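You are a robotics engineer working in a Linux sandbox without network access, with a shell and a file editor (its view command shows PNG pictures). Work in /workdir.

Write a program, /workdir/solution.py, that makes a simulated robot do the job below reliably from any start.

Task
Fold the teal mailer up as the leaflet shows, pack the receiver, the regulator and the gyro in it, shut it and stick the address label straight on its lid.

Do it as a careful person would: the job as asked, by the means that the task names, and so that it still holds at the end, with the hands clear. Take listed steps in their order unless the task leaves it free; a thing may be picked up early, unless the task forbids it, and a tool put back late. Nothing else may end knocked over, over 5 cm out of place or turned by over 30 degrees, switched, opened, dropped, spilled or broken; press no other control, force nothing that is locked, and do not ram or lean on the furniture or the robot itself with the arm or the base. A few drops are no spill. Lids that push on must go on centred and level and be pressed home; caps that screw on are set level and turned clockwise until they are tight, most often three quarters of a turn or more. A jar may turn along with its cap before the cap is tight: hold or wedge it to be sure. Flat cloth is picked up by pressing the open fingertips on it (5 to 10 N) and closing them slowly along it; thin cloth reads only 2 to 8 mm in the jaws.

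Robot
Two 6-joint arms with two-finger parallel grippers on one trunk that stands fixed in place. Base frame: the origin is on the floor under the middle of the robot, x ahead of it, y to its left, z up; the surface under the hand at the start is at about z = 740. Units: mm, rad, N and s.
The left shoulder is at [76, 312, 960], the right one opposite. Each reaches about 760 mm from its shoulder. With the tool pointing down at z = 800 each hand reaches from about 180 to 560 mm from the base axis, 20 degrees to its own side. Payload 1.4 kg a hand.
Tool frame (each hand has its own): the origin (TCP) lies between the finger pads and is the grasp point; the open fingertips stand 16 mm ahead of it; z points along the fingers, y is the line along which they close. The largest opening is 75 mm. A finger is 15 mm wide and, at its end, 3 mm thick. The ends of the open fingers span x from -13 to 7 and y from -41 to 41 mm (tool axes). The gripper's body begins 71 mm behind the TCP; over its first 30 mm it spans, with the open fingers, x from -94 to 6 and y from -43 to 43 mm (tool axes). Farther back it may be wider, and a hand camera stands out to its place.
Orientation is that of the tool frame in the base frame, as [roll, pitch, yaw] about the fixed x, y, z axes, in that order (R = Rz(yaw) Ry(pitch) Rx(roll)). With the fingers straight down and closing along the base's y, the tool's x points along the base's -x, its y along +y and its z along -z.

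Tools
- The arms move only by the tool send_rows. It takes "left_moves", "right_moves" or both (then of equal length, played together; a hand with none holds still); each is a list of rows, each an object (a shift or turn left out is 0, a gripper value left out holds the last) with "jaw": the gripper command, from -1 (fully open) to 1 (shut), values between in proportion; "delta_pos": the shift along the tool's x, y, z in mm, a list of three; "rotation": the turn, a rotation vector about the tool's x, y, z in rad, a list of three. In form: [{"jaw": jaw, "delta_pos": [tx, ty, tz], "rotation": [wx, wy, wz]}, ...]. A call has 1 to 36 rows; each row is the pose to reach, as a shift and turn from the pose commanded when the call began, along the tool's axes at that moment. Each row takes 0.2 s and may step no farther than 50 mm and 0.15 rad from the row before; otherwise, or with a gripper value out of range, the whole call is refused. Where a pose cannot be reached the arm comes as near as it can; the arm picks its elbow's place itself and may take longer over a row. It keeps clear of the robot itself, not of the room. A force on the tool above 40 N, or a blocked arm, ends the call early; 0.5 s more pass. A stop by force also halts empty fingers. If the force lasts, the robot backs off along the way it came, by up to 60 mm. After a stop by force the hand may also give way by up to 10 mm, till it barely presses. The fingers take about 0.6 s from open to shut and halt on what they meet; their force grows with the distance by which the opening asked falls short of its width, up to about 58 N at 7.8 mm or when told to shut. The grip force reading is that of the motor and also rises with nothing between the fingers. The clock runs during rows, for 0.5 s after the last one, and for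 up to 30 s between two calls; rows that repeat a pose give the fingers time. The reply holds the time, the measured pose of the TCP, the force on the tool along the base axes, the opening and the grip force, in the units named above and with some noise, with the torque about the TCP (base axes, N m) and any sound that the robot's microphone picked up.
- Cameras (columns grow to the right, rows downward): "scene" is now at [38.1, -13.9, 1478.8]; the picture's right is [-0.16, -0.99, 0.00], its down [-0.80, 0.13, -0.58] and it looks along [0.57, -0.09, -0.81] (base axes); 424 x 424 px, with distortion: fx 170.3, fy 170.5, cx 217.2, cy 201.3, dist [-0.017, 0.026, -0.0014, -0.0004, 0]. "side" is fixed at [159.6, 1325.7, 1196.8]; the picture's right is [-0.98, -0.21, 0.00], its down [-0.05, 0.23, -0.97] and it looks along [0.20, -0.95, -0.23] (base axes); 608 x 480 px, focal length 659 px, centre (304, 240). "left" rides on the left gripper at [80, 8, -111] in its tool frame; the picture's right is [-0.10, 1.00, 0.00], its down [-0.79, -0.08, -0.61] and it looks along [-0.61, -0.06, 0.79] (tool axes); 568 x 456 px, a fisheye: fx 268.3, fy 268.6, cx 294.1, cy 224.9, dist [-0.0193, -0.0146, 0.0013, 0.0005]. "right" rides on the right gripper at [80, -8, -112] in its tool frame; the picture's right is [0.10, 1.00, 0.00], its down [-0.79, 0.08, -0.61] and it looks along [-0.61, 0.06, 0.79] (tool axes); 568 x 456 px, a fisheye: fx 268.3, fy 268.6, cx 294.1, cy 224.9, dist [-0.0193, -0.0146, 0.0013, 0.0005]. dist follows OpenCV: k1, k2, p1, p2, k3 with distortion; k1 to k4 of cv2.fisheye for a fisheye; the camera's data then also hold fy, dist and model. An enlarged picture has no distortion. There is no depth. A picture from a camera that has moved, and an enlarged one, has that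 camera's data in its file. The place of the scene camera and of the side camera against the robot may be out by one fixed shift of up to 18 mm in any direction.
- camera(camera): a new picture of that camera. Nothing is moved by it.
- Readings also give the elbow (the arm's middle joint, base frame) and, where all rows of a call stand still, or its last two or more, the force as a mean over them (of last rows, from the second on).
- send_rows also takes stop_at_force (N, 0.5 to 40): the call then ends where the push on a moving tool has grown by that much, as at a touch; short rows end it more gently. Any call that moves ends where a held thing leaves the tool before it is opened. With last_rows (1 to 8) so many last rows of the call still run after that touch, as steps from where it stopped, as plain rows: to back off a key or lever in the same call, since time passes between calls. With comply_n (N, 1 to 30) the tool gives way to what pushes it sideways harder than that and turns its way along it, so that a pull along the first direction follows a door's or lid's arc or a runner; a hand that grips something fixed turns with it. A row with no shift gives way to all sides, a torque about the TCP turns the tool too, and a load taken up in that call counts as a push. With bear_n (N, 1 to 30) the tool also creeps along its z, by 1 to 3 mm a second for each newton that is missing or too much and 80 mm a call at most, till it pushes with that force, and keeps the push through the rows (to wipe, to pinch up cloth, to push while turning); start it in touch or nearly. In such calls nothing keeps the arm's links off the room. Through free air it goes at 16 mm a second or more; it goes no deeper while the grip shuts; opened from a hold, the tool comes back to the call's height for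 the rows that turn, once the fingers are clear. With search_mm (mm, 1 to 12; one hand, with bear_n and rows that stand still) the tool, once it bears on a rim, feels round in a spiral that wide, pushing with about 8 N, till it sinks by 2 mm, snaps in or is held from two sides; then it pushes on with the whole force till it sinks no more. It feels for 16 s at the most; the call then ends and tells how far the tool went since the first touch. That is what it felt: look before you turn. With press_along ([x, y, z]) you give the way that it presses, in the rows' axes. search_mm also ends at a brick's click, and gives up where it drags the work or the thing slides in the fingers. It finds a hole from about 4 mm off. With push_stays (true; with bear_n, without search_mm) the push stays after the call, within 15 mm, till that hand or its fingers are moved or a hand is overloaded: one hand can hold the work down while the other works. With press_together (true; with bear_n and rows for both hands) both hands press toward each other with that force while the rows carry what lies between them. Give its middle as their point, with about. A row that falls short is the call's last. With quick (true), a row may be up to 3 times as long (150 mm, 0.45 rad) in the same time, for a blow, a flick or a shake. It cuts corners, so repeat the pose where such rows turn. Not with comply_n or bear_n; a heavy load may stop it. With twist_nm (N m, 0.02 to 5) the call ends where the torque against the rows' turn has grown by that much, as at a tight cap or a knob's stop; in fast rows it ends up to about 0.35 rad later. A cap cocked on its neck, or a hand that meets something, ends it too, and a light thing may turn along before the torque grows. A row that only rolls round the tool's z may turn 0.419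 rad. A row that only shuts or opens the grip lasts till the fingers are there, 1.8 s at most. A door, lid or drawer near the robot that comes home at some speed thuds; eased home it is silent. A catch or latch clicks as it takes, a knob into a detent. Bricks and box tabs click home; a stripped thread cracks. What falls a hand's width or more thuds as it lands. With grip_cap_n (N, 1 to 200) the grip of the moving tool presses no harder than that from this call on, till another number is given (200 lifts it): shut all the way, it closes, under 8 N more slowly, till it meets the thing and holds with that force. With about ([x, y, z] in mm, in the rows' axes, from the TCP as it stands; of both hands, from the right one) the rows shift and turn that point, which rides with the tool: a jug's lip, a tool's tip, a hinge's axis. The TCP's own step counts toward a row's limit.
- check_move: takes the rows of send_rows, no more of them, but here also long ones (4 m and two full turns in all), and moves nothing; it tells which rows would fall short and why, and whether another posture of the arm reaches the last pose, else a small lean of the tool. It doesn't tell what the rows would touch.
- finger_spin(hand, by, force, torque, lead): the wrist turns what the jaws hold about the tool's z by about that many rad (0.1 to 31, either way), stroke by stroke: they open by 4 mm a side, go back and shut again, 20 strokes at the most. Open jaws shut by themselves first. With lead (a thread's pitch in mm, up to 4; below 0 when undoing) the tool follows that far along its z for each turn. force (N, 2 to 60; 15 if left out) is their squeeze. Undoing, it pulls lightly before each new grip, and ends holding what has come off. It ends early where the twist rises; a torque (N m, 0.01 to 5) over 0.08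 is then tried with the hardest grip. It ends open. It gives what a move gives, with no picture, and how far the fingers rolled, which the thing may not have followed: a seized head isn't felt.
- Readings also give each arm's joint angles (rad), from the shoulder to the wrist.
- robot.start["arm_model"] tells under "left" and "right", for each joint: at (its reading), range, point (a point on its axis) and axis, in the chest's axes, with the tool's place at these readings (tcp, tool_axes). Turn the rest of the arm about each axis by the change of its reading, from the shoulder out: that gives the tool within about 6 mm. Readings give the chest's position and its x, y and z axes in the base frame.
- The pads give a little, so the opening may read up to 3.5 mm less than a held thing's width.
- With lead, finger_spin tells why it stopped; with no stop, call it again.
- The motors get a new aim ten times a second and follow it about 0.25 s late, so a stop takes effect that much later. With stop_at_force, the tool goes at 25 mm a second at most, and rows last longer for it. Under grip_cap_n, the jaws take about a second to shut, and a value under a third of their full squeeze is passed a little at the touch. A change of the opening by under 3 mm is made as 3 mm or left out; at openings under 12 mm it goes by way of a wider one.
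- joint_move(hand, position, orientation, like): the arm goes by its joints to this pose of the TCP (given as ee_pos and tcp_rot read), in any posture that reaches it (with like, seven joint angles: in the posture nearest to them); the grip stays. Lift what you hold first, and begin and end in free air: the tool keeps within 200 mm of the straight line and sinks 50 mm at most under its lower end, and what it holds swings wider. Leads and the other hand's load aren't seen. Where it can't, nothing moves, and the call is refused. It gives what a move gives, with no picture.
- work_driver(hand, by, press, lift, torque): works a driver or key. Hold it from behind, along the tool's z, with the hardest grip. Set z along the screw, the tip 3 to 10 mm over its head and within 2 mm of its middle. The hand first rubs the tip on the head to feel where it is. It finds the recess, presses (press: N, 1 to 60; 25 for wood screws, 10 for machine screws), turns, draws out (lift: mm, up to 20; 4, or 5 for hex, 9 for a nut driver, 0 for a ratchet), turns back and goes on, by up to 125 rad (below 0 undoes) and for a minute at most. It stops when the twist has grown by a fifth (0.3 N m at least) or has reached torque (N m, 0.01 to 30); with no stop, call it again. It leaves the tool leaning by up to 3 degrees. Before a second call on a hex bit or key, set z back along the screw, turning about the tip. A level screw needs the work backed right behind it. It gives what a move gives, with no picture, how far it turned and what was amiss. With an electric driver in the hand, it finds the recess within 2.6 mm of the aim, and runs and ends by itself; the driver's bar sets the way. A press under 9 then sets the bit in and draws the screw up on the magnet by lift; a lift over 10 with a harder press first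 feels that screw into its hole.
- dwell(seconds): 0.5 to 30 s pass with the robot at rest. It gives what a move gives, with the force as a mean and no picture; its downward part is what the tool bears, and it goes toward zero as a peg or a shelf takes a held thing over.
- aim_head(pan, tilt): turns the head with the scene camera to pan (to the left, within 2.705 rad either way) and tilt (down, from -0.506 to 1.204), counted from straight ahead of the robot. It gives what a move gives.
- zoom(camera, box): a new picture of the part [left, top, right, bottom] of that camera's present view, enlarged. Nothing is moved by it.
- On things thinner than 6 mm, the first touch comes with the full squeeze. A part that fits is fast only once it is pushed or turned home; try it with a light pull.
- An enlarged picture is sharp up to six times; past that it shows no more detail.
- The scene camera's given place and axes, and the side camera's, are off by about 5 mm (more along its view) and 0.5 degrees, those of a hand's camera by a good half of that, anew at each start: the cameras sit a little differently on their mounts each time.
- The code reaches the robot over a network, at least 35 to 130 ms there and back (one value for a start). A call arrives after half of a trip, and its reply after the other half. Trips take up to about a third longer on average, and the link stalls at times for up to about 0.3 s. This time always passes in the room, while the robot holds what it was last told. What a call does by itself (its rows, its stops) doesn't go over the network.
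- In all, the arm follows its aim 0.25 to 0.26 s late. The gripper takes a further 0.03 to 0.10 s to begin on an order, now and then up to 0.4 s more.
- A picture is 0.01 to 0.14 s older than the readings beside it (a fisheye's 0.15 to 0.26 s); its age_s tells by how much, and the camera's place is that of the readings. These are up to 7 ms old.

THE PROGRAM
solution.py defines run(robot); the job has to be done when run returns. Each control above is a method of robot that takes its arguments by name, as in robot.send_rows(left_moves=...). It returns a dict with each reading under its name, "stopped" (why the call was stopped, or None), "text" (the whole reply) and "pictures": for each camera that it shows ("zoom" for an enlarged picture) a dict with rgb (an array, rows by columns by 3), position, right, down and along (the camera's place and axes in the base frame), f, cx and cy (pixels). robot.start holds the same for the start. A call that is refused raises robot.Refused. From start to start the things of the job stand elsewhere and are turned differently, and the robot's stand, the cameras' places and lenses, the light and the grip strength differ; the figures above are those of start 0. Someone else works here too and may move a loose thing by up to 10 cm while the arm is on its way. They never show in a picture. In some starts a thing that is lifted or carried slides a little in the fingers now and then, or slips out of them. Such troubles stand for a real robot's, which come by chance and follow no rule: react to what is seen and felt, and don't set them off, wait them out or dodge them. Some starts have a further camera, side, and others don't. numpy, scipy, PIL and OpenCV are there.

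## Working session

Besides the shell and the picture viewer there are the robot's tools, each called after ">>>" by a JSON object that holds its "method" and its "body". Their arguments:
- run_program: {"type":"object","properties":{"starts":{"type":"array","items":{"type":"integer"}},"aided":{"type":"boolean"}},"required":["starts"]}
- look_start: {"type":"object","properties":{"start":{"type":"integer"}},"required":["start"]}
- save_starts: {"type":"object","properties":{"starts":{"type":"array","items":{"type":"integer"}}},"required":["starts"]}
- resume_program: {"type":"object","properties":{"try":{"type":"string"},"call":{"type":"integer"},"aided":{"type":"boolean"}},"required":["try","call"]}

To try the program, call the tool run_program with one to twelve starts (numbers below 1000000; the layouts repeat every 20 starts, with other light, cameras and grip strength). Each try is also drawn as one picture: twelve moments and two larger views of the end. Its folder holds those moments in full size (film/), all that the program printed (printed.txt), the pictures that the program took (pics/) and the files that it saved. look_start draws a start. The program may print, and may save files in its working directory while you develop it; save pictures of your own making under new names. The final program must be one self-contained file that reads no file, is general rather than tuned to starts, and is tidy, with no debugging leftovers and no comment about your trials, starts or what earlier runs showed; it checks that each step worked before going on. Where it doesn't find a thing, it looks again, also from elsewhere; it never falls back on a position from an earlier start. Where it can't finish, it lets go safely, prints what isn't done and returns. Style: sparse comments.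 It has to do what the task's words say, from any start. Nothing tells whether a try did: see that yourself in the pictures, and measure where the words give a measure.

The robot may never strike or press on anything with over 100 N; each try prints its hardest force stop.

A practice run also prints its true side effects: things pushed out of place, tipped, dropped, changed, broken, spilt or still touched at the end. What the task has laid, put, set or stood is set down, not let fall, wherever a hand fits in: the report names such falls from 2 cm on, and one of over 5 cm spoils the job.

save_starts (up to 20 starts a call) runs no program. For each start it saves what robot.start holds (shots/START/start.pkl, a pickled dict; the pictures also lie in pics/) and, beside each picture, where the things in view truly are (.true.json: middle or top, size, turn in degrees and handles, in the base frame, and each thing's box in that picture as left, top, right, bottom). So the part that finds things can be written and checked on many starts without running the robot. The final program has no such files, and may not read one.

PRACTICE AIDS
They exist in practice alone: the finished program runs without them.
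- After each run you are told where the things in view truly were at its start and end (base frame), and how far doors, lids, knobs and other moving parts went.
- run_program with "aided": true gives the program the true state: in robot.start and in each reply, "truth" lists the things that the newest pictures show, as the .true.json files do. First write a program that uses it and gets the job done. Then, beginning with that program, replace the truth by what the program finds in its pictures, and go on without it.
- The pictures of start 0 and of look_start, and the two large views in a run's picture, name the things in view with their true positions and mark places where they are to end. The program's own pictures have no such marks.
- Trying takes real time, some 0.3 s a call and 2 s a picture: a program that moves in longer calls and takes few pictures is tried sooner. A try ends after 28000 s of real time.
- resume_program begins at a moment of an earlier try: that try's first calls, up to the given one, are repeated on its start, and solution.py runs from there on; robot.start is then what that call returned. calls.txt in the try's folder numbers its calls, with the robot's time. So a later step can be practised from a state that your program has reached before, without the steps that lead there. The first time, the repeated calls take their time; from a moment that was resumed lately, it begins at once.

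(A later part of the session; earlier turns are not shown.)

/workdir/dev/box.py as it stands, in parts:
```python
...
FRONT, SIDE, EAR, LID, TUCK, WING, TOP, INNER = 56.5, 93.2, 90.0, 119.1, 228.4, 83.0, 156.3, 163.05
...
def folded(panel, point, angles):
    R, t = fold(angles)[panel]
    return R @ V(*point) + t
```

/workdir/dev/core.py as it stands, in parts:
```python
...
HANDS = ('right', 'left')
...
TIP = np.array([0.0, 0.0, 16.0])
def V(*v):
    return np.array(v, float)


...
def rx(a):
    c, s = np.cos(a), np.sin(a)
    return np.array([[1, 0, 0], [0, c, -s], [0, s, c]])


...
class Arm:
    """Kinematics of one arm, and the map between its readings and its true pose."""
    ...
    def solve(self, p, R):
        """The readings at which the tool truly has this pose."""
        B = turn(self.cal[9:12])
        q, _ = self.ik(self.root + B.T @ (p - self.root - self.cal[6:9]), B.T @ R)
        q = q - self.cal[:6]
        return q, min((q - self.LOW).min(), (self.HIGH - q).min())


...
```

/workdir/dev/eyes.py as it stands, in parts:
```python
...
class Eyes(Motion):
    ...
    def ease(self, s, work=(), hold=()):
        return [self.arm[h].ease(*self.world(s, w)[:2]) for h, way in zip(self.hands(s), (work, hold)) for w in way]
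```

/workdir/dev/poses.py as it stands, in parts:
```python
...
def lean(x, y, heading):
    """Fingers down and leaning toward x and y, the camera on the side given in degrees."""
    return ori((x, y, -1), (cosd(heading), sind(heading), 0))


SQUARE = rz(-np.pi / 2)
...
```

```bash
cd /workdir; sed -n 395,661p dev/steps.py; sed -n 60,304p dev/core.py
```

```text
        shift, spin, score = search(cam, colour, [shape + centre], centre, reach, turns, 2)
        place = lambda x: (centre + shift + x[:3], rz(spin + x[3]))
        x, _, agree, share = fit(cam, colour, lambda x: [place(x)[0] + shape @ place(x)[1].T], (4 + rise, 4 + rise, rise, 0.15), 6 + rise / 2)
        print('  spot', colour, place(x)[0], np.degrees(spin + x[3]).round(1), round(score, 2), agree, round(share, 2))  #D
        if score > 0.5 and agree > 15 and share > 0.6:
            return place(x)

    def seek(self, colour, shape, z, near, **extra):
        """Looks around a likely place first, then all over the table, then with the hands' cameras."""
        side = np.sign(near[1] - 1)
        for x, y, reach in ((*near[:2], 130), (450, 300 * side, 260), (450, 0, 260), (450, -300 * side, 260)):
            found = self.spot(self.scene_view(V(x, y, z), reach + 50), colour, shape, V(x, y, z), reach, **extra)
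            if found:
                return found
        for y in (330, 150):
            self.pair(V(400, 0, TABLE), (y, -20, 200), lean(-0.2, 0.4, -90))
            self.wait(0.5)
            for h, s in SIGN.items():
                found = self.spot(self.hand_view(h), colour, shape, V(420, -s * (y - 30), z), 220, **extra)
                if found:
                    return found

    def pick(self, name, p, P):
        """Takes a part across its width, the fingers leaning as they have to in the box. Gives the side and the lean."""
        colour, size, _ = PARTS[name]
        s = -1 if p[1] > self.O[1] - 60 else 1
        h = self.hands(s)[0]

        def toll(flip, pitch, roll):
            R = P @ rz(np.radians(flip)) @ rx(np.radians(roll)) @ ry(-np.radians(pitch)) @ ori(-UP, (-1, 0, 0))
            ease = min(self.arm[h].ease(p + UP * z, R) for z in (0, 60))
            return (abs(pitch - 31) / 7) ** 1.5 + (abs(roll) / 6) ** 1.5 + max(21 - ease, 0) ** 2 / 6, pitch, R.tolist()
        for _ in range(4):
            _, pitch, R = min(toll(*o) for o in product((0, 180), range(-11, 46, 7), range(-18, 19, 6)))
            self.move({h: [(self.aim(h)[0] * V(1, 1, 0) + UP * (TABLE + 110),)]})
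            self.travel({h: (p + UP * 70, V(*R), jaw_for(size[1] + 26))})
            self.move({h: [(p + UP * 36,)]})
            self.settle(h)
            self.wait(0.5)
            found = self.spot(self.hand_view(h), colour, block(*size), p, 120, rise=7)
            if not found:
                return None
            (p, P), before = found, (p, P)
            spin = (turn_of(P @ before[1].T)[2] + np.pi / 2) % np.pi - np.pi / 2
            if np.linalg.norm(p - before[0]) < 20 and abs(spin) < 0.2:
                break
        self.move({h: [(p + UP * 24, rz(spin) @ V(*R)), (p + UP * 4,)]}, speed=40)
        self.move({h: [at(jaw=SHUT)] + [at()] * 4}, grip_cap_n=15 if pitch > 15 else 8)
        self.st(s, ('grip', pitch))  #D
        if abs(self.width(h) - size[1]) < 5 and self.move({h: [(p + UP * 45,)]}, speed=100):
            return s, pitch
        self.move({h: [at(jaw=jaw_for(size[1] + 26)), at(), at(), (p + UP * 110,)]}, grip_cap_n=200)

    def put(self, name, s, pitch):
        _, size, x = PARTS[name]
        x, y = s * x, -1 if pitch > 15 else -6
        R, h = lean(x / 370, 0.6 if pitch > 15 else 0.5, -90), self.hands(s)[0]
        holds = lambda: self.width(h) > size[1] - 6
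        if self.fly(s, at((270, -15, 60), R)) and self.go(s, [at((165, -20, 60)), at((150, -15, 100))]) and holds():
            self.locate()
            self.settle(h)
            if self.go(s, [at((x, -12, 100)), at((x, y, 60)), at((x, y, 26))], speed=100) and holds():
                self.go(s, [at((x, y, 7)), at(F=-3 * UP)], speed=18)
        self.st(s, 'down')  #D
        self.go(s, [at(F=FREE), at(jaw=jaw_for(size[1] + 7)), at(), at()], grip_cap_n=200)
        tip = self.tip(s)
        self.go(s, [at(tip + UP * 23), at(V(tip[0], tip[1] - 11, max(tip[2] + 23, 100)))], speed=70)
        self.go(s, at(*ASIDE))

    def packed(self, p):
        return (np.abs(self.M.T @ (p - self.O)) < (72, 42, 20)).all()

    def pack(self, name, near):
        colour, size, x = PARTS[name]
        found = near
        for _ in range(5):
            held = found and self.pick(name, *found)
            if held:
                self.put(name, *held)
                place = self.O + self.M @ V(x, 0, CARD)
                found = self.spot(self.scene_view(place, 140), colour, block(*size), place, 60)
                if found and self.packed(found[0]):
                    return
            self.park()
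            found = self.seek(colour, block(*size), TABLE + 4, (found or near or [self.O])[0])
            need(found, f'the {name} is not in sight')
            if self.packed(found[0]):
                return
        raise Stuck(f'the {name} is not in the mailer')

    def find_label(self):
        found = self.seek('white', LABEL, LABEL_Z, V(350, -380, 0), turns=range(-140, -39, 5))
        if not found:
            raise Stuck('the label is not in sight')
        return found

    def label_grasp(self, p, L):
        """The side, heading and slope with which a hand best takes the label's free end, and the turn that the box then needs."""
        def toll(s, heading, slope):
            arm, ease = self.arm[self.hands(s)[0]], []
            for tip, R, _, _ in self.label_way(heading, slope)[1::2]:
                M = L * V(s, 1, 1)
                ease.append(arm.ease(p + M @ tip, M @ R * V(1, s, 1)))
            q, _ = arm.solve(p, M @ R * V(1, s, 1))
            beyond = p[1] - min(k[1] for k in arm.fk(q, True)[4:6])
            spin = s * (30 - heading) * (heading < 20)
            return ((slope - 35) / 4 + abs(heading - 30) / 30 + (spin != 0) + max(beyond - 140, 0) ** 2 / 300
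                    + (np.maximum(18 - V(*ease), 0) ** 2).sum() / 20, s, heading, slope, spin)
        best = min(toll(*o) for o in product((1, -1), range(-15, 66, 5), range(35, 56, 5)))
        print('label', best)  #D
        return best[1:]

    def label_way(self, heading, slope):
        R = rz(np.radians(heading)) @ rx(-np.radians(slope)) @ ori((0, 1, 0), (-1, 0, 0))
        tip, ahead = V(np.interp(heading, (-30, 30, 60), (-15, 15, 28)), -21, 0), V(-sind(heading), cosd(heading), 0)
        return [at(tip + d, R) for d in (70 * UP - 35 * ahead, -35 * ahead, 0, V(0, -8, 10), V(0, -20, 30), V(0, -35, 60))]

    def lay(self, heading):
        """The hand's poses from holding the label over the lid, far end down, to where most of it lies flat."""
        skew = max(heading - 30, 0)
        B, (tip, R, _, _) = rz(np.radians(skew)), self.label_way(heading, 0)[2]
        tip = tip + V(4, -3, 64)
        length = B[:, 1] @ (V(-42, 33, 0) - tip)

        def pose(slope, free, up=0):
            a = np.radians(slope)
            ahead, high = (np.sin(a) / a, (1 - np.cos(a)) / a) if free < length else (np.cos(a), np.sin(a))
            return at(tip + B @ V(0, free * (1 - ahead), free * high + up), B @ rx(-a) @ B.T @ R)
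        return [pose(44, length, 32), pose(35, length, 15), pose(35, length), pose(33, length - 8), pose(32, 37)]

    def take_label(self):
        p, L = self.find_label()
        s, heading, slope, spin = self.label_grasp(p, L)
        if spin:
            self.drag(self.O, rz(np.radians(spin)) @ SQUARE, (62, 0, 65))
            self.park()
            self.locate()
        box = self.O, self.M
        way, h = self.label_way(heading, slope), self.hands(s)[0]
        self.O, self.M = p, L
        self.fly(s, at(*way[0][:2], jaw_for(44)))
        self.go(s, way[1])
        self.settle(h)
        self.go(s, at())
        self.spot(self.hand_view(h), 'white', LABEL, p, 120, range(-140, -39, 5))  #D
        self.go(s, way[2], speed=40)
        self.go(s, [at(jaw=SHUT), at(), at()])
        self.st(s, 'label')  #D
        self.go(s, way[3:], speed=25)
        self.O, self.M = box
        return s, heading

    def stick_label(self, s, heading):
        way = self.lay(heading)
        self.go(s, way[0])
        self.fly(s, hold=at((-150, 30, 150), lean(0.6, -0.1, 180), SHUT))
        self.settle(self.hands(s)[0])
        self.go(s, way[1], speed=60)
        self.lab(s, 'over')  #D
        self.go(s, way[2:], speed=15)
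        self.lab(s, 'laid')  #D
        self.go(s, hold=[at((-18, 22, 100)), at((-18, 22, 76))])
        self.go(s, hold=[at((-18, 22, 65)), at(F=-8 * UP)], speed=15)
        self.go(s, [at(self.tip(s) + 3 * UP, jaw=jaw_for(12)), at(), at()])
        back = V(sind(heading), -cosd(heading), 0)
        self.go(s, [at(self.tip(s) + back * d + UP * z) for d, z in ((14, 0), (28, 3), (50, 23))], speed=20)
        self.go(s, at(self.tip(s) + V(40, 0, 25)), [at(F=FREE), self.off(s, 85)])
        self.fly(s, at(*ASIDE, SHUT))
        self.lab(s, 'stuck')  #D
        dabs = [at(F=FREE)]
        for x, y in ((-28, 22), (28, 22), (28, -22), (0, -22), (-28, -22), (0, 0)):
            dabs += [at((x, y, 76)), at((x, y, 65)), at(F=-7 * UP), at(F=FREE), at((x, y, 76))]
        self.go(s, hold=dabs + [at((-150, 0, 150))], speed=40)
        self.lab(s, 'dabbed')  #D

    def stage(self, k):
        right, left = self.bounds if k else (0, 0)
        if k == 0:
            self.call('aim_head', pan=0, tilt=1.08)
            need(self.calibrate(), 'no calibration')
            self.park()
            self.locate()
            self.survey()
            self.bounds = right, left = self.corridor()
            ahead = self.taken[(np.abs(self.taken[:, 1] - self.O[1]) < 90) & (self.taken[:, 0] > self.O[0]), 0].min(initial=800)
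            self.depth = np.clip(ahead - 215, 370, 400)
            print('corridor', right, left, ahead, self.depth)
        if k == 1:
            goal = V(380, np.clip(0, right + 240, left - 255), TABLE)
            s, O, M = self.choose_start()
            if not np.allclose(O + M[0], self.O + self.M[0]):
                self.drag(O, M, (85, 10, CARD))
                self.locate()
                self.st(1, 'located')
            self.first_folds(s, goal)
            self.angles = {'front': 26, 'back': 45}
            self.locate('front', 'back')
            self.st(1, 'located')
            need(self.angles['front'] > 12 and self.angles['back'] > 25, 'creases')
        if k == 2:
            self.crease_front(self.angles['front'])
            self.angles['front'] = 78
            self.locate('front', 'back')
            self.st(1, 'located')
            self.crease_back(self.angles['back'])
            self.go(1, at((190, -40, 150)), [at(F=FREE), self.off(1, 40), at((-170, -40, 170))])
            self.angles['back'] = 86
            self.locate('front', 'back')
            self.st(1, 'located')
        if k == 3:
            self.hold_front(-1)
            self.shift(-1, np.clip(0, right + 232, left - 270))
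            self.angles['front'] = 87
            self.locate('back')
            self.st(-1, 'located')
            self.close_side(-1)
            self.go(-1, at(*ASIDE))
            self.let_go(-1)
            self.angles.update(WALLS[-1], front=88, back=88)
            self.locate()
            self.st(1, 'located')
        if k == 4:
            self.hold_front(1)
            self.shift(1, max(0, right + 340))
            self.locate()
            self.st(1, 'located')
            self.close_side(1)
            self.go(1, at(*ASIDE))
            self.shift(1, max(min(0, left - 290), right + 300))
            self.let_go(1)
            self.angles = {**WALLS[1], **WALLS[-1], 'front': 89, 'back': 89}
            self.pair(self.O, *ASIDE)
            self.locate()
            self.st(1, 'located')
        if k == 5:
            self.park()
            places = {name: self.seek(colour, block(*size), TABLE + 4, V(450, 300, 0)) for name, (colour, size, _) in PARTS.items()}
            for name, place in places.items():
                self.pack(name, place)
            self.locate()
        if k == 6:
            for s in (1, -1):
                self.hold_front(s)
                if s > 0 and self.O[1] < -15:
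                    self.shift(s, max(0, right + 300))
                    self.locate()
                self.twist_wing(s)
                self.squeeze_wing(s)
                self.angles['wing' + TAG[s]] = 98
                self.see(s, 'wing')
                if s > 0:
                    self.let_go(s)
                    self.locate()
        if k == 7:
            self.fold_tuck(-1)
            self.curl_tuck(-1)
            self.let_go(-1)
            self.st(-1, 'alone')
            self.shut_lid(-1)
            self.angles.update(lid=91, tuck=88, back=90)
            self.pair(self.O, *ASIDE)
            self.locate('lid')
            self.st(1, 'located')
        if k == 8:
            self.park()
            self.stick_label(*self.take_label())
            self.park()
    return np.sin(np.radians(a))


# ---------------------------------------------------------------- arms

class Arm:
    """Kinematics of one arm, and the map between its readings and its true pose."""
    UPPER, FORE, BEND, WRIST, FLANGE = 264.0, 252.4, 0.24, 74.0, V(44, 0, 166.3)
    LOW = V(-2.583, -1.535, 0.30, -1.535, 0.035, -2.059)
    HIGH = V(3.019, 2.059, 3.054, 1.535, 3.106, 2.059)
    FRICTION = np.radians([0.2, 0.7, 0.42, 0.28, 0.42, 0.38])
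    STIFF = V(80, 80, 80, 11, 11, 11) * 1000
    BODY = V((-84, -33, -73), (-84, 33, -73), (-4, -33, -73), (-4, 33, -73), (-44, 0, -125), (87, 0, -120))
    RADII = V(17, 17, 17, 17, 30, 22, 45, 40, 36)
    # joint offsets, base shift, base tilt, camera shift, camera turn
    SPREAD = np.r_[[0.04] * 6, [4.0] * 3, [0.006] * 3, [3.0] * 3, [0.004] * 3]
    USUAL = np.zeros(18)

    def __init__(self, hand):
        self.hand, self.sign = hand, SIGN[hand]
        self.root = V(60, -300 * self.sign, 960)
        self.cal = self.USUAL
        self.slack = np.zeros(6)
        self.trim = np.zeros(6)
        self.push = np.zeros(3)
        self.sent = self.goal = self.drive = self.q = None

    def fk(self, q, links=False):
        R = rz(self.sign * q[0])
        shoulder = self.root + R[:, 0] * 20
        elbow = shoulder + R @ V(np.sin(q[1]), 0, np.cos(q[1])) * self.UPPER
        a = q[1] + q[2] - self.BEND
        wrist = elbow + R @ V(np.sin(a), 0, np.cos(a)) * self.FORE
        R = R @ ry(q[1] + q[2] + q[3])
        hub, motor = wrist + R[:, 2] * self.WRIST, R[:, 0]
        R = R @ rx(self.sign * (q[4] - np.pi / 2)) @ rz(self.sign * q[5])
        p = hub + R @ self.FLANGE
        return (p, R, shoulder, elbow, wrist, hub, motor) if links else (p, R)

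    def ik(self, p, R):
        """Joint angles for a pose, and how far they stay from their ends (rad)."""
        w = p - R @ self.FLANGE - self.root
        yaw = np.arctan2(w[1], w[0])
        Q = rz(-yaw) @ R
        pitch = np.arctan2(Q[0, 2], Q[2, 2]) % (2 * np.pi)
        Q = ry(-pitch) @ Q
        swing = np.arctan2(-Q[1, 2], Q[2, 2])
        Q = rx(-swing) @ Q
        u = np.hypot(w[0], w[1]) - 20 - self.WRIST * np.sin(pitch)
        v = w[2] - self.WRIST * np.cos(pitch)
        c = (u * u + v * v - self.UPPER ** 2 - self.FORE ** 2) / (2 * self.UPPER * self.FORE)
        e = np.arccos(np.clip(c, -1, 1))
        lift = np.arctan2(u, v) - np.arctan2(self.FORE * np.sin(e), self.UPPER + self.FORE * np.cos(e))
        q = V(self.sign * yaw, lift, e + self.BEND, pitch - lift - e - self.BEND,
              np.pi / 2 + self.sign * swing, self.sign * np.arctan2(Q[1, 0], Q[0, 0]))
        return q, min((q - self.LOW).min(), (self.HIGH - q).min()) - max(c - 1, 0) * 2

    def give(self, q, force, moment=(0, 0, 0), at=TIP):
        """How far the joints yield to a load on the tool."""
        p, R, shoulder, elbow, wrist, hub, motor = self.fk(q, True)
        across = rz(self.sign * q[0])[:, 1]
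        axes = np.array([V(0, 0, self.sign), across, across, across, motor * self.sign, R[:, 2] * self.sign])
        levers = np.cross(axes, p + R @ at - np.array([self.root, shoulder, elbow, wrist, hub, hub]))
        return (levers @ force + axes @ moment) / self.STIFF

    def ease(self, tip, R):
        """How comfortable a pose is: the least of the joints' margins (degrees), the spare reach and the room to the trunk (mm)."""
        q, margin = self.solve(tip - R @ TIP, R)
        p, R, shoulder, _, wrist, hub, motor = self.fk(q, True)
        balls = np.vstack([p + self.BODY @ R.T, wrist, hub, hub - 75 * motor])
        room = np.linalg.norm(np.maximum(np.abs(balls - (0, 0, 830)) - (160, 450, 30), 0), axis=1) - self.RADII
        return min(room.min() + 8, np.degrees(margin), 0.7 * (self.UPPER + self.FORE - np.linalg.norm(wrist - shoulder)))

    def true(self, q, cal=None):
        cal = self.cal if cal is None else cal
        p, R = self.fk(q + cal[:6])
        B = turn(cal[9:12])
        return self.root + cal[6:9] + B @ (p - self.root), B @ R

    def eye(self, q, cal=None):
        """The pose that the tool seems to have, to go by its camera."""
        cal = self.cal if cal is None else cal
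        p, R = self.true(q, cal)
        return p + R @ cal[12:15], R @ turn(cal[15:])

    def solve(self, p, R):
        """The readings at which the tool truly has this pose."""
        B = turn(self.cal[9:12])
        q, _ = self.ik(self.root + B.T @ (p - self.root - self.cal[6:9]), B.T @ R)
        q = q - self.cal[:6]
        return q, min((q - self.LOW).min(), (self.HIGH - q).min())


def project(cam, P):
    d = (np.asarray(P, float) - cam['p']) @ cam['R']
    x, y, z = d[..., 0], d[..., 1], d[..., 2]
    k = cam['dist']
    if cam['fisheye']:
        r = np.hypot(x, y) + 1e-9
        t = np.arctan2(r, z)
        s = np.minimum(t, 1.5) ** 2
        t = t * (1 + s * (k[0] + s * (k[1] + s * (k[2] + s * k[3]))))
        x, y = x * t / r, y * t / r
    else:
        z = np.maximum(z, 1e-3)
        x, y = x / z, y / z
        if k is not None:
            s = np.minimum(x * x + y * y, 4)
            g = 1 + s * (k[0] + s * (k[1] + s * k[4]))
            x, y = (x * g + 2 * k[2] * x * y + k[3] * (s + 2 * x * x),
                    y * g + k[2] * (s + 2 * y * y) + 2 * k[3] * x * y)
    return np.stack([cam['cx'] + cam['f'] * x, cam['cy'] + cam['fy'] * y], -1)


def camera_of(pic):
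    R = Rotation.from_matrix(np.stack([pic['right'], pic['down'], pic['along']], 1)).as_matrix()
    return dict(rgb=np.asarray(pic['rgb']), p=V(*pic['position']), R=R, f=pic['f'], fy=pic.get('fy', pic['f']),
                cx=pic['cx'], cy=pic['cy'], dist=pic.get('dist'), fisheye=pic.get('model') == 'fisheye')


class Motion:
    """Moves both hands along paths of true poses."""

    def __init__(self, robot):
        self.robot, self.clicks = robot, 0
        self.arm = {h: Arm(h) for h in HANDS}
        self.note(robot.start)
        for h in HANDS:
            self.resync(h)

    def note(self, reply):
        if 'left_ee_pos' in reply:
            self.reply = reply
            self.clicks += sum(line.count('click') for line in reply['text'].splitlines() if line.startswith('heard'))
            for h, arm in self.arm.items():
                arm.read = (V(*reply[h + '_ee_pos']), Rotation.from_euler('xyz', reply[h + '_tcp_rot']).as_matrix())
                arm.q = arm.ik(*arm.read)[0]
        return reply

    def call(self, name, **args):
        return self.note(getattr(self.robot, name)(**args))

    def resync(self, h):
        arm = self.arm[h]
        arm.sent, arm.goal, arm.drive = arm.read, arm.q, arm.q
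        arm.slack, arm.trim, arm.push = np.zeros(6), np.zeros(6), np.zeros(3)

    def recover(self, h):
        """After a row fell short, tells the commanded pose from the load on the motors."""
        arm = self.arm[h]
        arm.goal = arm.q
        arm.drive = arm.q - arm.give(arm.q, self.reply[h + '_force'], 1000 * V(*self.reply[h + '_moment']), 0 * TIP)
        arm.sent, arm.push = arm.fk(arm.drive), -V(*self.reply[h + '_force'])

    def pose(self, h):
        """True pose of the fingertips."""
        p, R = self.arm[h].true(self.arm[h].q)
        return p + R @ TIP, R

    def aim(self, h):
        p, R = self.arm[h].true(self.arm[h].goal)
        return p + R @ TIP, R

    def width(self, h):
        return self.reply[h + '_gripper_width']

    def move(self, paths, speed=200.0, rate=0.6, **extra):
        """paths: for each hand a list of (fingertip place, axes, jaw, force); None keeps a value."""
        at = {h: (*self.aim(h), self.arm[h].push) for h in paths}
        steps = {h: [] for h in paths}
        for k in range(max(len(w) for w in paths.values())):
            legs, n = {}, 1
            for h, way in paths.items():
                p, R, jaw, F = (*way[min(k, len(way) - 1)], *[None] * 4)[:4]
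                p, R, F = (old if new is None else np.asarray(new, float) for old, new in zip(at[h], (p, R, F)))
                spin = turn_of(at[h][1].T @ R)
                legs[h] = (p, R, F, spin, jaw)
                n = max(n, np.linalg.norm(p - at[h][0]) / (0.2 * speed), np.linalg.norm(spin) / (0.2 * rate),
                        np.linalg.norm(F - at[h][2]) / 2)
            n = int(np.ceil(n - 1e-6))
            for h, (p, R, F, spin, jaw) in legs.items():
                p0, R0, F0 = at[h]
                for t in np.arange(1, n + 1) / n:
                    Q = R0 @ turn(spin * t)
                    q, _ = self.arm[h].solve(p0 + (p - p0) * t - Q @ TIP, Q)
                    steps[h].append((q, jaw, F0 + (F - F0) * t))
                at[h] = (p, R, F)
        return self.play(steps, **extra)

    def travel(self, goals, speed=250.0):
        """Goes by the joints, through free air, to these poses (fingertip place, axes, jaw)."""
        ends = {h: self.arm[h].solve(p - R @ TIP, R)[0] for h, (p, R, _) in goals.items()}
        n = 1
        for h, q in ends.items():
            way = [self.arm[h].fk(u) for u in np.linspace(self.arm[h].goal, q, 21)]
            for (p0, R0), (p1, R1) in zip(way, way[1:]):
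                n = max(n, 20 * np.linalg.norm(p1 - p0) / (0.2 * min(speed, 200)), 20 * np.linalg.norm(turn_of(R0.T @ R1)) / 0.11)
        n = int(np.ceil(n)) + 1
        return self.play({h: [(u, goals[h][2], np.zeros(3)) for u in np.linspace(self.arm[h].goal, q, n + 1)[1:]]
                          for h, q in ends.items()})

    def settle(self, *hands):
        """Takes up the sag of arms that stand in free air."""
        for h in hands:
            arm = self.arm[h]
            arm.trim = np.clip(arm.trim + 0.7 * (arm.goal - arm.q), -0.02, 0.02)

    def drives(self, h, seq):
        """Joint commands that make up for friction and give the force asked at the fingertips."""
        arm = self.arm[h]
        out = [(arm.ik(*arm.sent)[0], None)]
        for q, jaw, force in seq:
            drive = q + arm.give(q, force)
            arm.slack = np.clip(arm.slack + (drive - arm.drive) / 0.004, -1, 1)
            arm.goal, arm.drive, arm.push = q, drive, force
            out.append((np.clip(drive + arm.slack * arm.FRICTION + arm.trim, arm.LOW + 0.003, arm.HIGH - 0.003), jaw))
        return out

    def play(self, steps, **extra):
        drives = {h: self.drives(h, seq) for h, seq in steps.items()}
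        poses = {h: [] for h in steps}
        for k in range(1, len(next(iter(drives.values())))):
            ends = [(self.arm[h].fk(d[k - 1][0]), self.arm[h].fk(d[k][0])) for h, d in drives.items()]
            n = 1 + int(max(max(np.linalg.norm(b[0] - a[0]) / 46, np.linalg.norm(turn_of(a[1].T @ b[1])) / 0.14) for a, b in ends))
            for h, d in drives.items():
                poses[h] += [(*self.arm[h].fk(q), d[k][1]) for q in np.linspace(d[k - 1][0], d[k][0], n + 1)[1:]]
        for first in range(0, len(next(iter(poses.values()))), 36):
            args = {}
            for h, seq in poses.items():
                p0, R0 = self.arm[h].sent
                args[h + '_moves'] = [{'delta_pos': (R0.T @ (p - p0)).tolist(), 'rotation': turn_of(R0.T @ R).tolist(),
                                       **({} if jaw is None else {'jaw': float(jaw)})} for p, R, jaw in seq[first:first + 36]]
                self.arm[h].sent = seq[first:first + 36][-1][:2]
            reply = self.call('send_rows', **args, **extra)
            if reply['stopped']:
                for h in HANDS:
                    self.resync(h)
                return False
            if 'hand out of reach' in reply['text']:
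                for h in steps:
                    self.recover(h)
                return False
        return True
```

View /workdir/runs/087_start4/film.png

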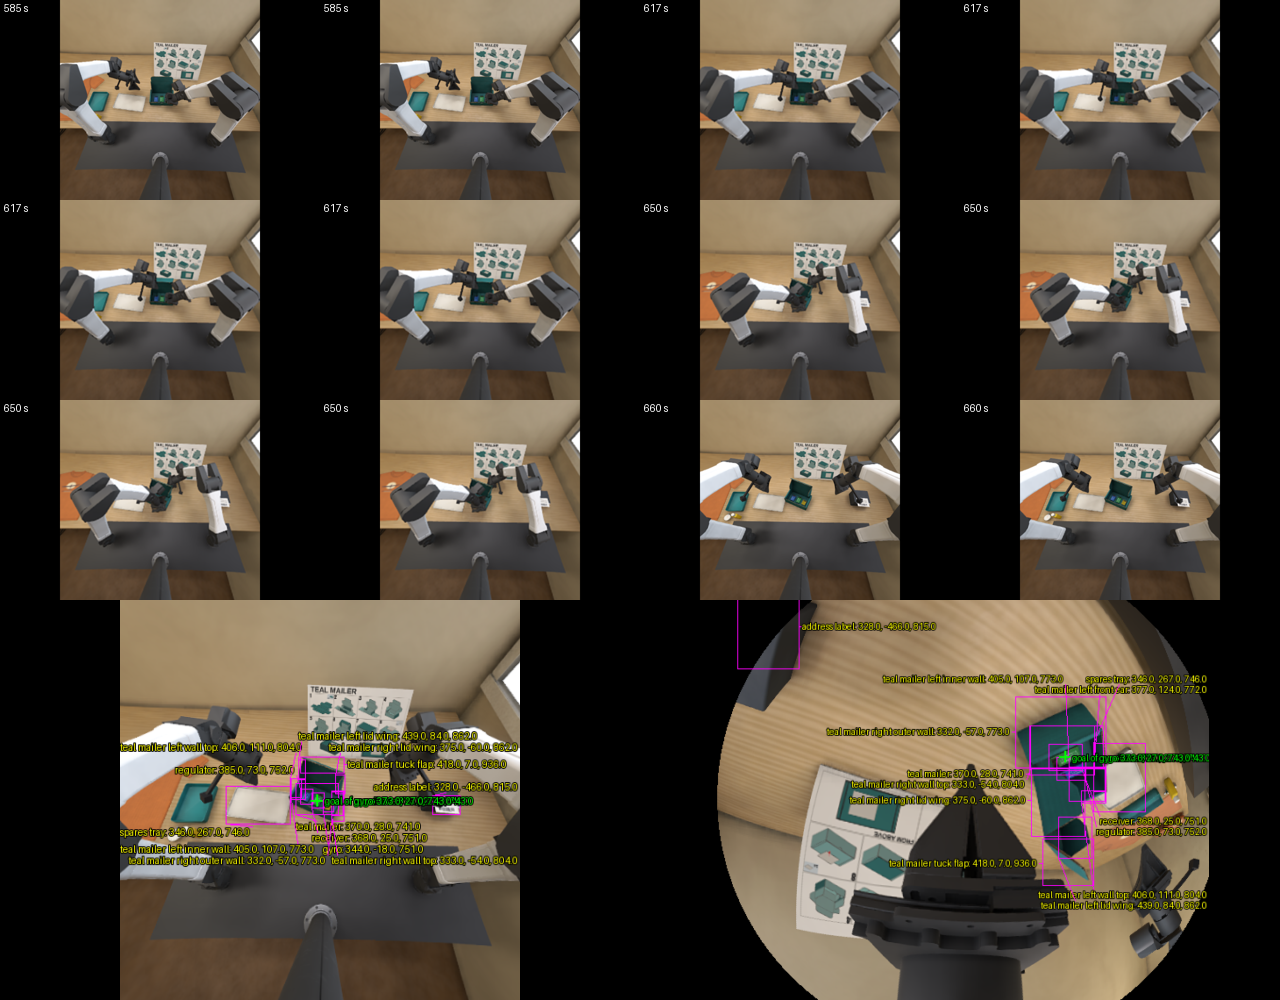

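```bash
cd /workdir; cat dev/o4.py; echo ------; cat dev/o3.py | head -40; echo -----; cat dev/x.py; cat dev/x1.py; cat p; cat f; cat mk
```

```text
import numpy as np, itertools, sys
from scipy.optimize import minimize
R=np.radians; H0=np.array([56.5,64.1])
def hinge(L): return H0+109.3*np.array([-np.sin(R(L)),np.cos(R(L))])
def ax(a): return np.array([-np.sin(R(a)),np.cos(R(a))]),np.array([np.cos(R(a)),np.sin(R(a))])
def row(l,t,r,gap,KF=1):
    u,n=ax(l+t); p=hinge(l)+r*u; ul,nl=ax(l); sp=np.array([np.cos(R(.6*l-4)),np.sin(R(.6*l-4))])
    w=gap+(hinge(l)-p)@nl/(sp@nl); f=KF*np.interp(t,(52,94),(0,210))/r
    F=-f*n-max(np.interp(l,(0,14,30),(0,240,240))-f*(r+109*np.cos(R(t))),0)/100*nl*(t>90)
    return np.r_[p+F*(7,3),w*sp]
def sim(path,e,mu,k,T0,L0,show=False):
    P=np.array([row(*p) for p in path]); pts=np.vstack([np.linspace(a,b,8,endpoint=False) for a,b in zip(P,P[1:])]+[P[-1:]])
    L,T=L0,T0; r=None; K=np.array([1/7,1/3]); top=0; rmax=0; rmin=99; behind=False
    for i,c in enumerate(pts):
        c,w=c[:2]+e,c[2:]; u,n=ax(L+T)
        if r is None:
            if (c-hinge(L))@n>0: continue
            r=(c-hinge(L))@u
        for it in range(400):
            u,n=ax(L+T); ul,nl=ax(L); p=hinge(L)+r*u; q=p+w-hinge(L)
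            if q@nl>0 and q@ul<0: behind=True
            g=max(-q@nl,0)*1.5*behind
            F=K*(c-p)+g*nl; f=max(-F@n,0); t=F@u
            ex=np.sign(t)*max(abs(t)-mu*f,0); r+=.5*ex; F=F-ex*u
            d=p-H0; ML=d[0]*F[1]-d[1]*F[0]+g*(109+q@ul)
            gT=f*r-min(.27*k*(T-T0)+.5*k*np.tanh(T-T0),11.5*k); gL=ML-np.clip(k*(L-L0),-16*k,16*k)
            T+=gT*.012; L+=gL*.002
            if abs(gT)+abs(gL)+abs(ex)*30<1: break
        top=max(top,L-L0); rmax=max(rmax,r); rmin=min(rmin,r)
        if show and i%8==0: print(path[i//8],np.round([L,T,r,f,g,*(c-p)],1))
        if not behind and q@n<0 and q@u>0: return 'far'
        if r<8: return 'hinge'
        if r>56.6: return 'tip'
    return 'ok' if T>104 and behind else 'weak'
def window(path):
    o=''
    for ey in range(-15,16,3):
        c=[sim(path,np.array([ey,ez]),mu,k,T0,L0) for ez,mu,k,(T0,L0) in itertools.product((-3,3),(0,.3),(16,23),((50,-1),(54,1)))]
        bad=[x[0] for x in c if x!='ok']; o+=f'{len(bad):3d}'+(max(bad,key=bad.count) if bad else ' ')
    return o
if __name__=='__main__':
    for r0,l,r,gap in ((44,12,44,8),(44,12,40,10),(46,12,44,10),(44,10,44,8),(44,13,44,12),(42,12,42,6)):
        path=[(-2,42,r0,25),(0,52,r0,22),(l*.75,68,r0,16),(l,82,r,gap+4),(l,97,r,gap),(l,114,r-4,gap/2),(l+2,116,r-6,0)]
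        print(r0,l,r,gap,window(path))
    sim(path,np.zeros(2),0,19,51,0,True)
------
import sys; sys.path.insert(0,'/workdir/dev')
exec(open('/workdir/dev/geo.py').read())
exec(open('/workdir/dev/sight.py').read()+open('/workdir/dev/poses.py').read()+open('/workdir/dev/eyes.py').read())
np.set_printoptions(precision=0,suppress=True,linewidth=200)
arm={h:Arm(h) for h in HANDS}
def W(O,M,s,p,R):
    M=M*V(s,1,1); return O+M@p, M@R*V(1,s,1)
M=SQUARE; s=1
for l,tilts in ((2,(-20,-10,0)),(30,(-10,0,10)),(65,(10,20,30))):
 for th in (45,55):
  for tilt in tilts:
    e=[]
    for rho in (0,15,30,45,65):
        Q,c=fold({'back':90,'lid':l})['lid']
        R=rx(np.radians(tilt))@ori((-cosd(th),0,-sind(th)),(-sind(th)*cosd(rho),-sind(rho),cosd(th)*cosd(rho))); p=Q@V(-5,TUCK-15,16)+c
        sp=R[:,1]*np.sign(R[1,1])
        e.append(f"[{np.degrees(np.arctan2(sp[2],sp[1])):3.0f}] "+','.join(f"{arm['right'].ease(*W(V(385,y,740),M,s,p,R)):3.0f}" for y in (-60,0,60)))
    print(l,th,tilt,' '.join(e))
-----
def run(robot):
    import sys
    b = Job(robot)
    try:
        todo(b)
    except Exception as e:
        import traceback; traceback.print_exc(file=sys.stdout)
    b.save()
def todo(b):
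    b.stage(7)
#!/bin/bash
# p run [lines]: filtered printed.txt
cat /workdir/runs/$(printf %03d $1)_start${3:-*}/printed.txt | sed -E 's/ (Lfe|Rfe|Lbe|Rbe|Lo|Ro)=(89|90)//g; s/ [LR][ti]=(8[5-9]|9[0-5])//g; s/ [LR]w=9[6-9]//g; s/np.float64//g' | head -${2:-99} | cut -c1-${W:-170}
#!/bin/bash
W=400 ./sh "$@" | sed -E 's/ (Lfe|Rfe|Lbe|Rbe|Lo|Ro)=(89|90)//g; s/ [LR][ti]=(8[5-9]|9[0-5])//g; s/ [LR]w=9[6-9]//g' | cut -c1-${W:-170}
#!/bin/bash
# mk exp.py [run call [start]]
cd /workdir; { cat dev/core.py dev/box.py dev/sight.py dev/poses.py dev/eyes.py; if [ -n "$2" ]; then echo "STATE = '$(base64 -w0 runs/$(printf %03d $2)_start${4:-*}/state$3.pkl)'"; else echo "STATE = None"; fi; cat dev/devlib.py dev/steps.py $1; } > solution.py; python3 -m py_compile solution.py
```

```bash
cd /workdir; ls runs | tail -32 | tr '\n' ' '; echo; ./p 73 60 | cut -c1-200
```

```text
076_start18 077_start18 078_start1 078_start12 078_start18 078_start9 079_start1 079_start14 079_start4 079_start9 080_start1 081_start1 082_start0 082_start1 082_start12 082_start14 082_start16 082_start4 082_start7 082_start9 083_start0 083_start12 083_start14 083_start15 083_start17 083_start4 083_start7 083_start9 084_start7 085_start4 086_start4 087_start4 
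[191] start  r -9,65,198 d -1,-1,-1 F 1,0,1 w50 l -29,65,50 d -1,-1,-1 F 0,3,0 box 0,0,1 1 T=57 B=89 L=-3 F=89
[192] ((7, 108, 3), array([ 0. ,  1.6, -3.4]))  r -7,30,161 d -3,0,3 F 0,-1,4 w38 l -29,62,49 d -1,3,0 F -1,-1,0 box 0,-1,1 1 T=110 B=91 L=4 F=89
[193] ((50, 108), array([ 0. ,  1.4, -3.8]))  r -7,-32,113 d -3,5,3 F 0,-2,2 w32 l -28,62,50 d -2,3,-1 F -1,0,-1 box 1,-1,1 1 T=102 B=91 L=54 F=89
[194] ((62, 108), array([ 0. ,  2.2, -3.4]))  r -10,-34,102 d 0,-1,-5 F 2,-4,8 w33 l -28,63,49 d -2,1,0 F 0,3,-1 box -2,1,1 1 T=104 B=91 L=59 F=91
[195] ((72, 107), array([ 0. ,  2.7, -3. ]))  r -9,-37,76 d -1,0,5 F 0,-2,4 w36 l -28,62,50 d -2,2,-1 F 0,2,0 box -4,2,1 5 T=103 B=91 L=76 F=90
MARK 195
[196] rolled  r -7,-54,78 d -3,5,10 F 0,0,1 w36 box -2,-7,2 3 T=100 B=91 L=78 F=90 Rt=82
[197] opened  r -6,-60,73 d -4,3,10 F 1,-1,2 w50 box 0,-9,1 3 T=96 B=91 F=90 L=83 Rt=82
[198] down  r -7,-63,61 d -3,-2,6 F 0,1,8 w60 box 0,-8,1 3 F=89 T=88 B=91 L=92
[199] 8  r -6,-64,60 d -4,-1,7 F 1,0,10 w60 box 0,-8,1 3 F=89 T=88 B=91 L=92
[200] 12  r -5,-65,58 d -5,-1,8 F 1,-1,13 w60 box 0,-8,1 3 F=89 T=88 B=91 L=92
[202] free  r -3,-58,128 d 3,-2,2 F 1,-2,-1 w60 box -1,-8,1 3 L=92 F=89 T=88 Rt=82
[204] look  r 200,-36,159 d 0,-4,1 F 0,0,-1 w60 box -1,-8,1 3 B=91 Rt=82 L=92
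MARK 204
[206] look  r 199,-35,160 d 1,-5,0 F 0,0,1 w60 box -1,-8,1 3 B=91 Rt=82 L=92
MARK 206
MARK 206
```

```bash
cd /workdir; cat > dev/o5.py <<'E'
import sys; sys.path.insert(0,'/workdir/dev')
exec(open('/workdir/dev/geo.py').read())
exec(open('/workdir/dev/sight.py').read()+open('/workdir/dev/poses.py').read()+open('/workdir/dev/eyes.py').read())
np.set_printoptions(precision=0,suppress=True,linewidth=200)
arm={h:Arm(h) for h in HANDS}
def W(O,M,s,p,R):
    M=M*V(s,1,1); return O+M@p, M@R*V(1,s,1)
M=SQUARE; s=1
def E(p,R,X=(370,400),Y=(-60,0,60)):
    return '|'.join(','.join(f"{arm['right'].ease(*W(V(x,y,740),M,s,V(*p),R)):3.0f}" for y in Y) for x in X)
if __name__=='__main__':
  print('fork')
  for l,tilts in ((0,(-30,-20,-10,0)),(25,(-30,-20,-10)),(50,(-25,-15,-5)),(70,(10,25,35))):
   for tilt in tilts:
    o=[]
    for ln in (0.6,0.8,1.1,1.6):
        R=rx(np.radians(tilt))@lean(-ln,0,0); sp=R[:,1]*np.sign(R[1,1])
        p=folded('lid',(-10,TUCK-22,0),{'back':90,'lid':l})-sp*(35 if l<60 else 17)
        o.append(E(p,R))
    print(f'{l:3d}{tilt:4d}','   '.join(o))
  print('seat')
  for x in (0.7,1,1.3):
    for y in (0,0.3,0.6):
        R=rx(np.arctan(y))@lean(-x,0,-90)
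        print(x,y,E((92,10,62),R),np.degrees(arm['right'].solve(*W(V(385,0,740),M,1,V(92,10,62)-R@TIP,R))[0]))
E
python3 dev/o5.py
```

```text
fork
  0 -30  -7,-16,-11|-22,-17,-11     3,  4, -5| -9,-13, -6    13, 20, 23|  4, 10,  4    25, 26, 28| 18, 26, 27
  0 -20  12, 12,  3|  5,  0, -4    20, 23, 21| 13, 15,  4    29, 36, 40| 23, 29, 26    28, 30, 33| 28, 30, 32
  0 -10  28, 29, 26| 23, 23, 10    35, 38, 39| 30, 33, 27    41, 43, 46| 39, 43, 45    32, 35, 39| 31, 34, 38
  0   0  43, 44, 41| 39, 39, 34    50, 52, 52| 46, 48, 47    45, 49, 53| 45, 48, 51    35, 40, 44| 34, 38, 43
 25 -30   6,  6, -0| -3, -6,-10    13, 17, 19|  6,  9,  5    23, 31, 35| 16, 24, 29    25, 27, 29| 25, 26, 28
 25 -20  21, 22, 20| 15, 16,  9    28, 32, 34| 23, 26, 26    37, 39, 41| 32, 38, 40    29, 31, 35| 28, 31, 34
 25 -10  35, 37, 35| 31, 32, 29    42, 46, 47| 38, 41, 42    42, 45, 48| 41, 44, 47    32, 36, 41| 32, 35, 39
 50 -25  24, 26, 25| 18, 19, 17    31, 36, 38| 25, 30, 31    36, 37, 39| 35, 36, 38    27, 30, 33| 27, 29, 32
 50 -15  37, 39, 38| 33, 34, 33    44, 49, 50| 40, 44, 45    40, 43, 46| 40, 42, 44    31, 35, 39| 30, 34, 38
 50  -5  50, 52, 51| 47, 48, 46    53, 56, 59| 53, 55, 58    45, 49, 53| 44, 48, 51    35, 40, 46| 34, 39, 44
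 70  10  46, 56, 68| 52, 62, 69    41, 49, 60| 47, 55, 66    35, 42, 52| 42, 48, 58    30, 35, 44| 37, 42, 50
 70  25  33, 44, 56| 38, 48, 61    28, 38, 49| 34, 43, 54    23, 32, 42| 29, 37, 47    19, 26, 36| 26, 32, 42
 70  35  26, 37, 50| 30, 41, 54    21, 31, 43| 26, 36, 48    16, 26, 37| 22, 31, 42    14, 22, 32| 20, 27, 37
seat
0.7 0  53, 55, 56| 51, 54, 56 [ 15.  36. 104.  30.  56.  18.]
0.7 0.3  48, 49, 54| 55, 57, 62 [ 17.  26. 122.   6.  61.  19.]
0.7 0.6  33, 36, 41| 41, 43, 48 [ 19.  20. 136. -16.  66.  18.]
1 0  43, 44, 47| 43, 44, 46 [ 12.  38. 107.  24.  46.  16.]
1 0.3  44, 48, 51| 44, 48, 52 [ 13.  29. 123.   0.  50.  16.]
1 0.6  35, 35, 39| 43, 43, 47 [ 14.  24. 136. -21.  54.  15.]
1.3 0  36, 37, 39| 36, 37, 39 [ 10.  40. 109.  20.  39.  15.]
1.3 0.3  36, 40, 45| 36, 39, 44 [ 10.  32. 124.  -4.  42.  15.]
1.3 0.6  36, 36, 39| 36, 42, 46 [ 11.  28. 135. -25.  44.  14.]
```

```bash
cd /workdir; cat > dev/o6.py <<'E'
from o5 import *
for l,tilts in ((0,(-65,-55,-45,-35)),(25,(-45,-35)),(50,(-15,15)),(70,(20,35))):
   for tilt in tilts:
    o=[]
    for ln in (1.1,1.4,1.8,2.5):
        R=rx(np.radians(tilt))@lean(-ln,0,0); sp=R[:,1]*np.sign(R[1,1])
        p=folded('lid',(20,TUCK-22,0),{'back':90,'lid':l})-sp*(35 if l<60 else 17)
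        o.append(E(p,R))
    print(f'{l:3d}{tilt:4d}','   '.join(o))
E
cd dev; python3 o6.py; python3 -c "import numba" 2>&1
```

```text
  0 -65 -52,-45,-36|-52,-46,-38   -51,-42,-28|-51,-43,-31   -49,-36,-14|-49,-38,-18   -30, -2,  7|-47,-26,  7
  0 -55 -43,-34,-24|-43,-35,-26   -34,-30,-15|-41,-31,-18   -22, -5, 14|-39,-25, -6   -11, 10, 11|-23,  6, 11
  0 -45 -20,-15,-14|-34,-25,-15   -11,  1, 12|-27,-20, -7    -3, 15, 18|-14,  3, 17     6, 13, 15| -2, 13, 15
  0 -35  -0,  8, 14|-10, -4, -6     6, 19, 27| -2, 10, 17    13, 21, 23|  6, 21, 22    16, 16, 19| 15, 16, 19
 25 -45  -6,  3, 11|-15, -9, -5     1, 14, 22| -7,  5, 17     7, 18, 19| -0, 18, 18    14, 13, 16| 10, 13, 15
 25 -35  10, 20, 28|  3, 12, 18    16, 26, 27| 10, 22, 27    22, 22, 24| 16, 21, 23    16, 17, 21| 16, 16, 20
 50 -15  39, 41, 44| 39, 41, 43    33, 36, 39| 33, 35, 38    27, 30, 35| 27, 30, 34    20, 25, 31| 20, 24, 30
 50  15  30, 36, 44| 37, 42, 50    27, 32, 40| 34, 38, 45    25, 28, 35| 32, 35, 42    23, 25, 32| 27, 32, 38
 70  20  24, 31, 40| 31, 37, 45    22, 27, 35| 29, 33, 41    20, 24, 32| 27, 31, 38    19, 22, 30| 27, 29, 36
 70  35  13, 21, 31| 19, 26, 36    11, 18, 28| 18, 24, 33    11, 17, 26| 18, 23, 31    12, 17, 19| 19, 23, 24
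Traceback (most recent call last):
  File "<string>", line 1, in <module>
    import numba
ModuleNotFoundError: No module named 'numba'
```

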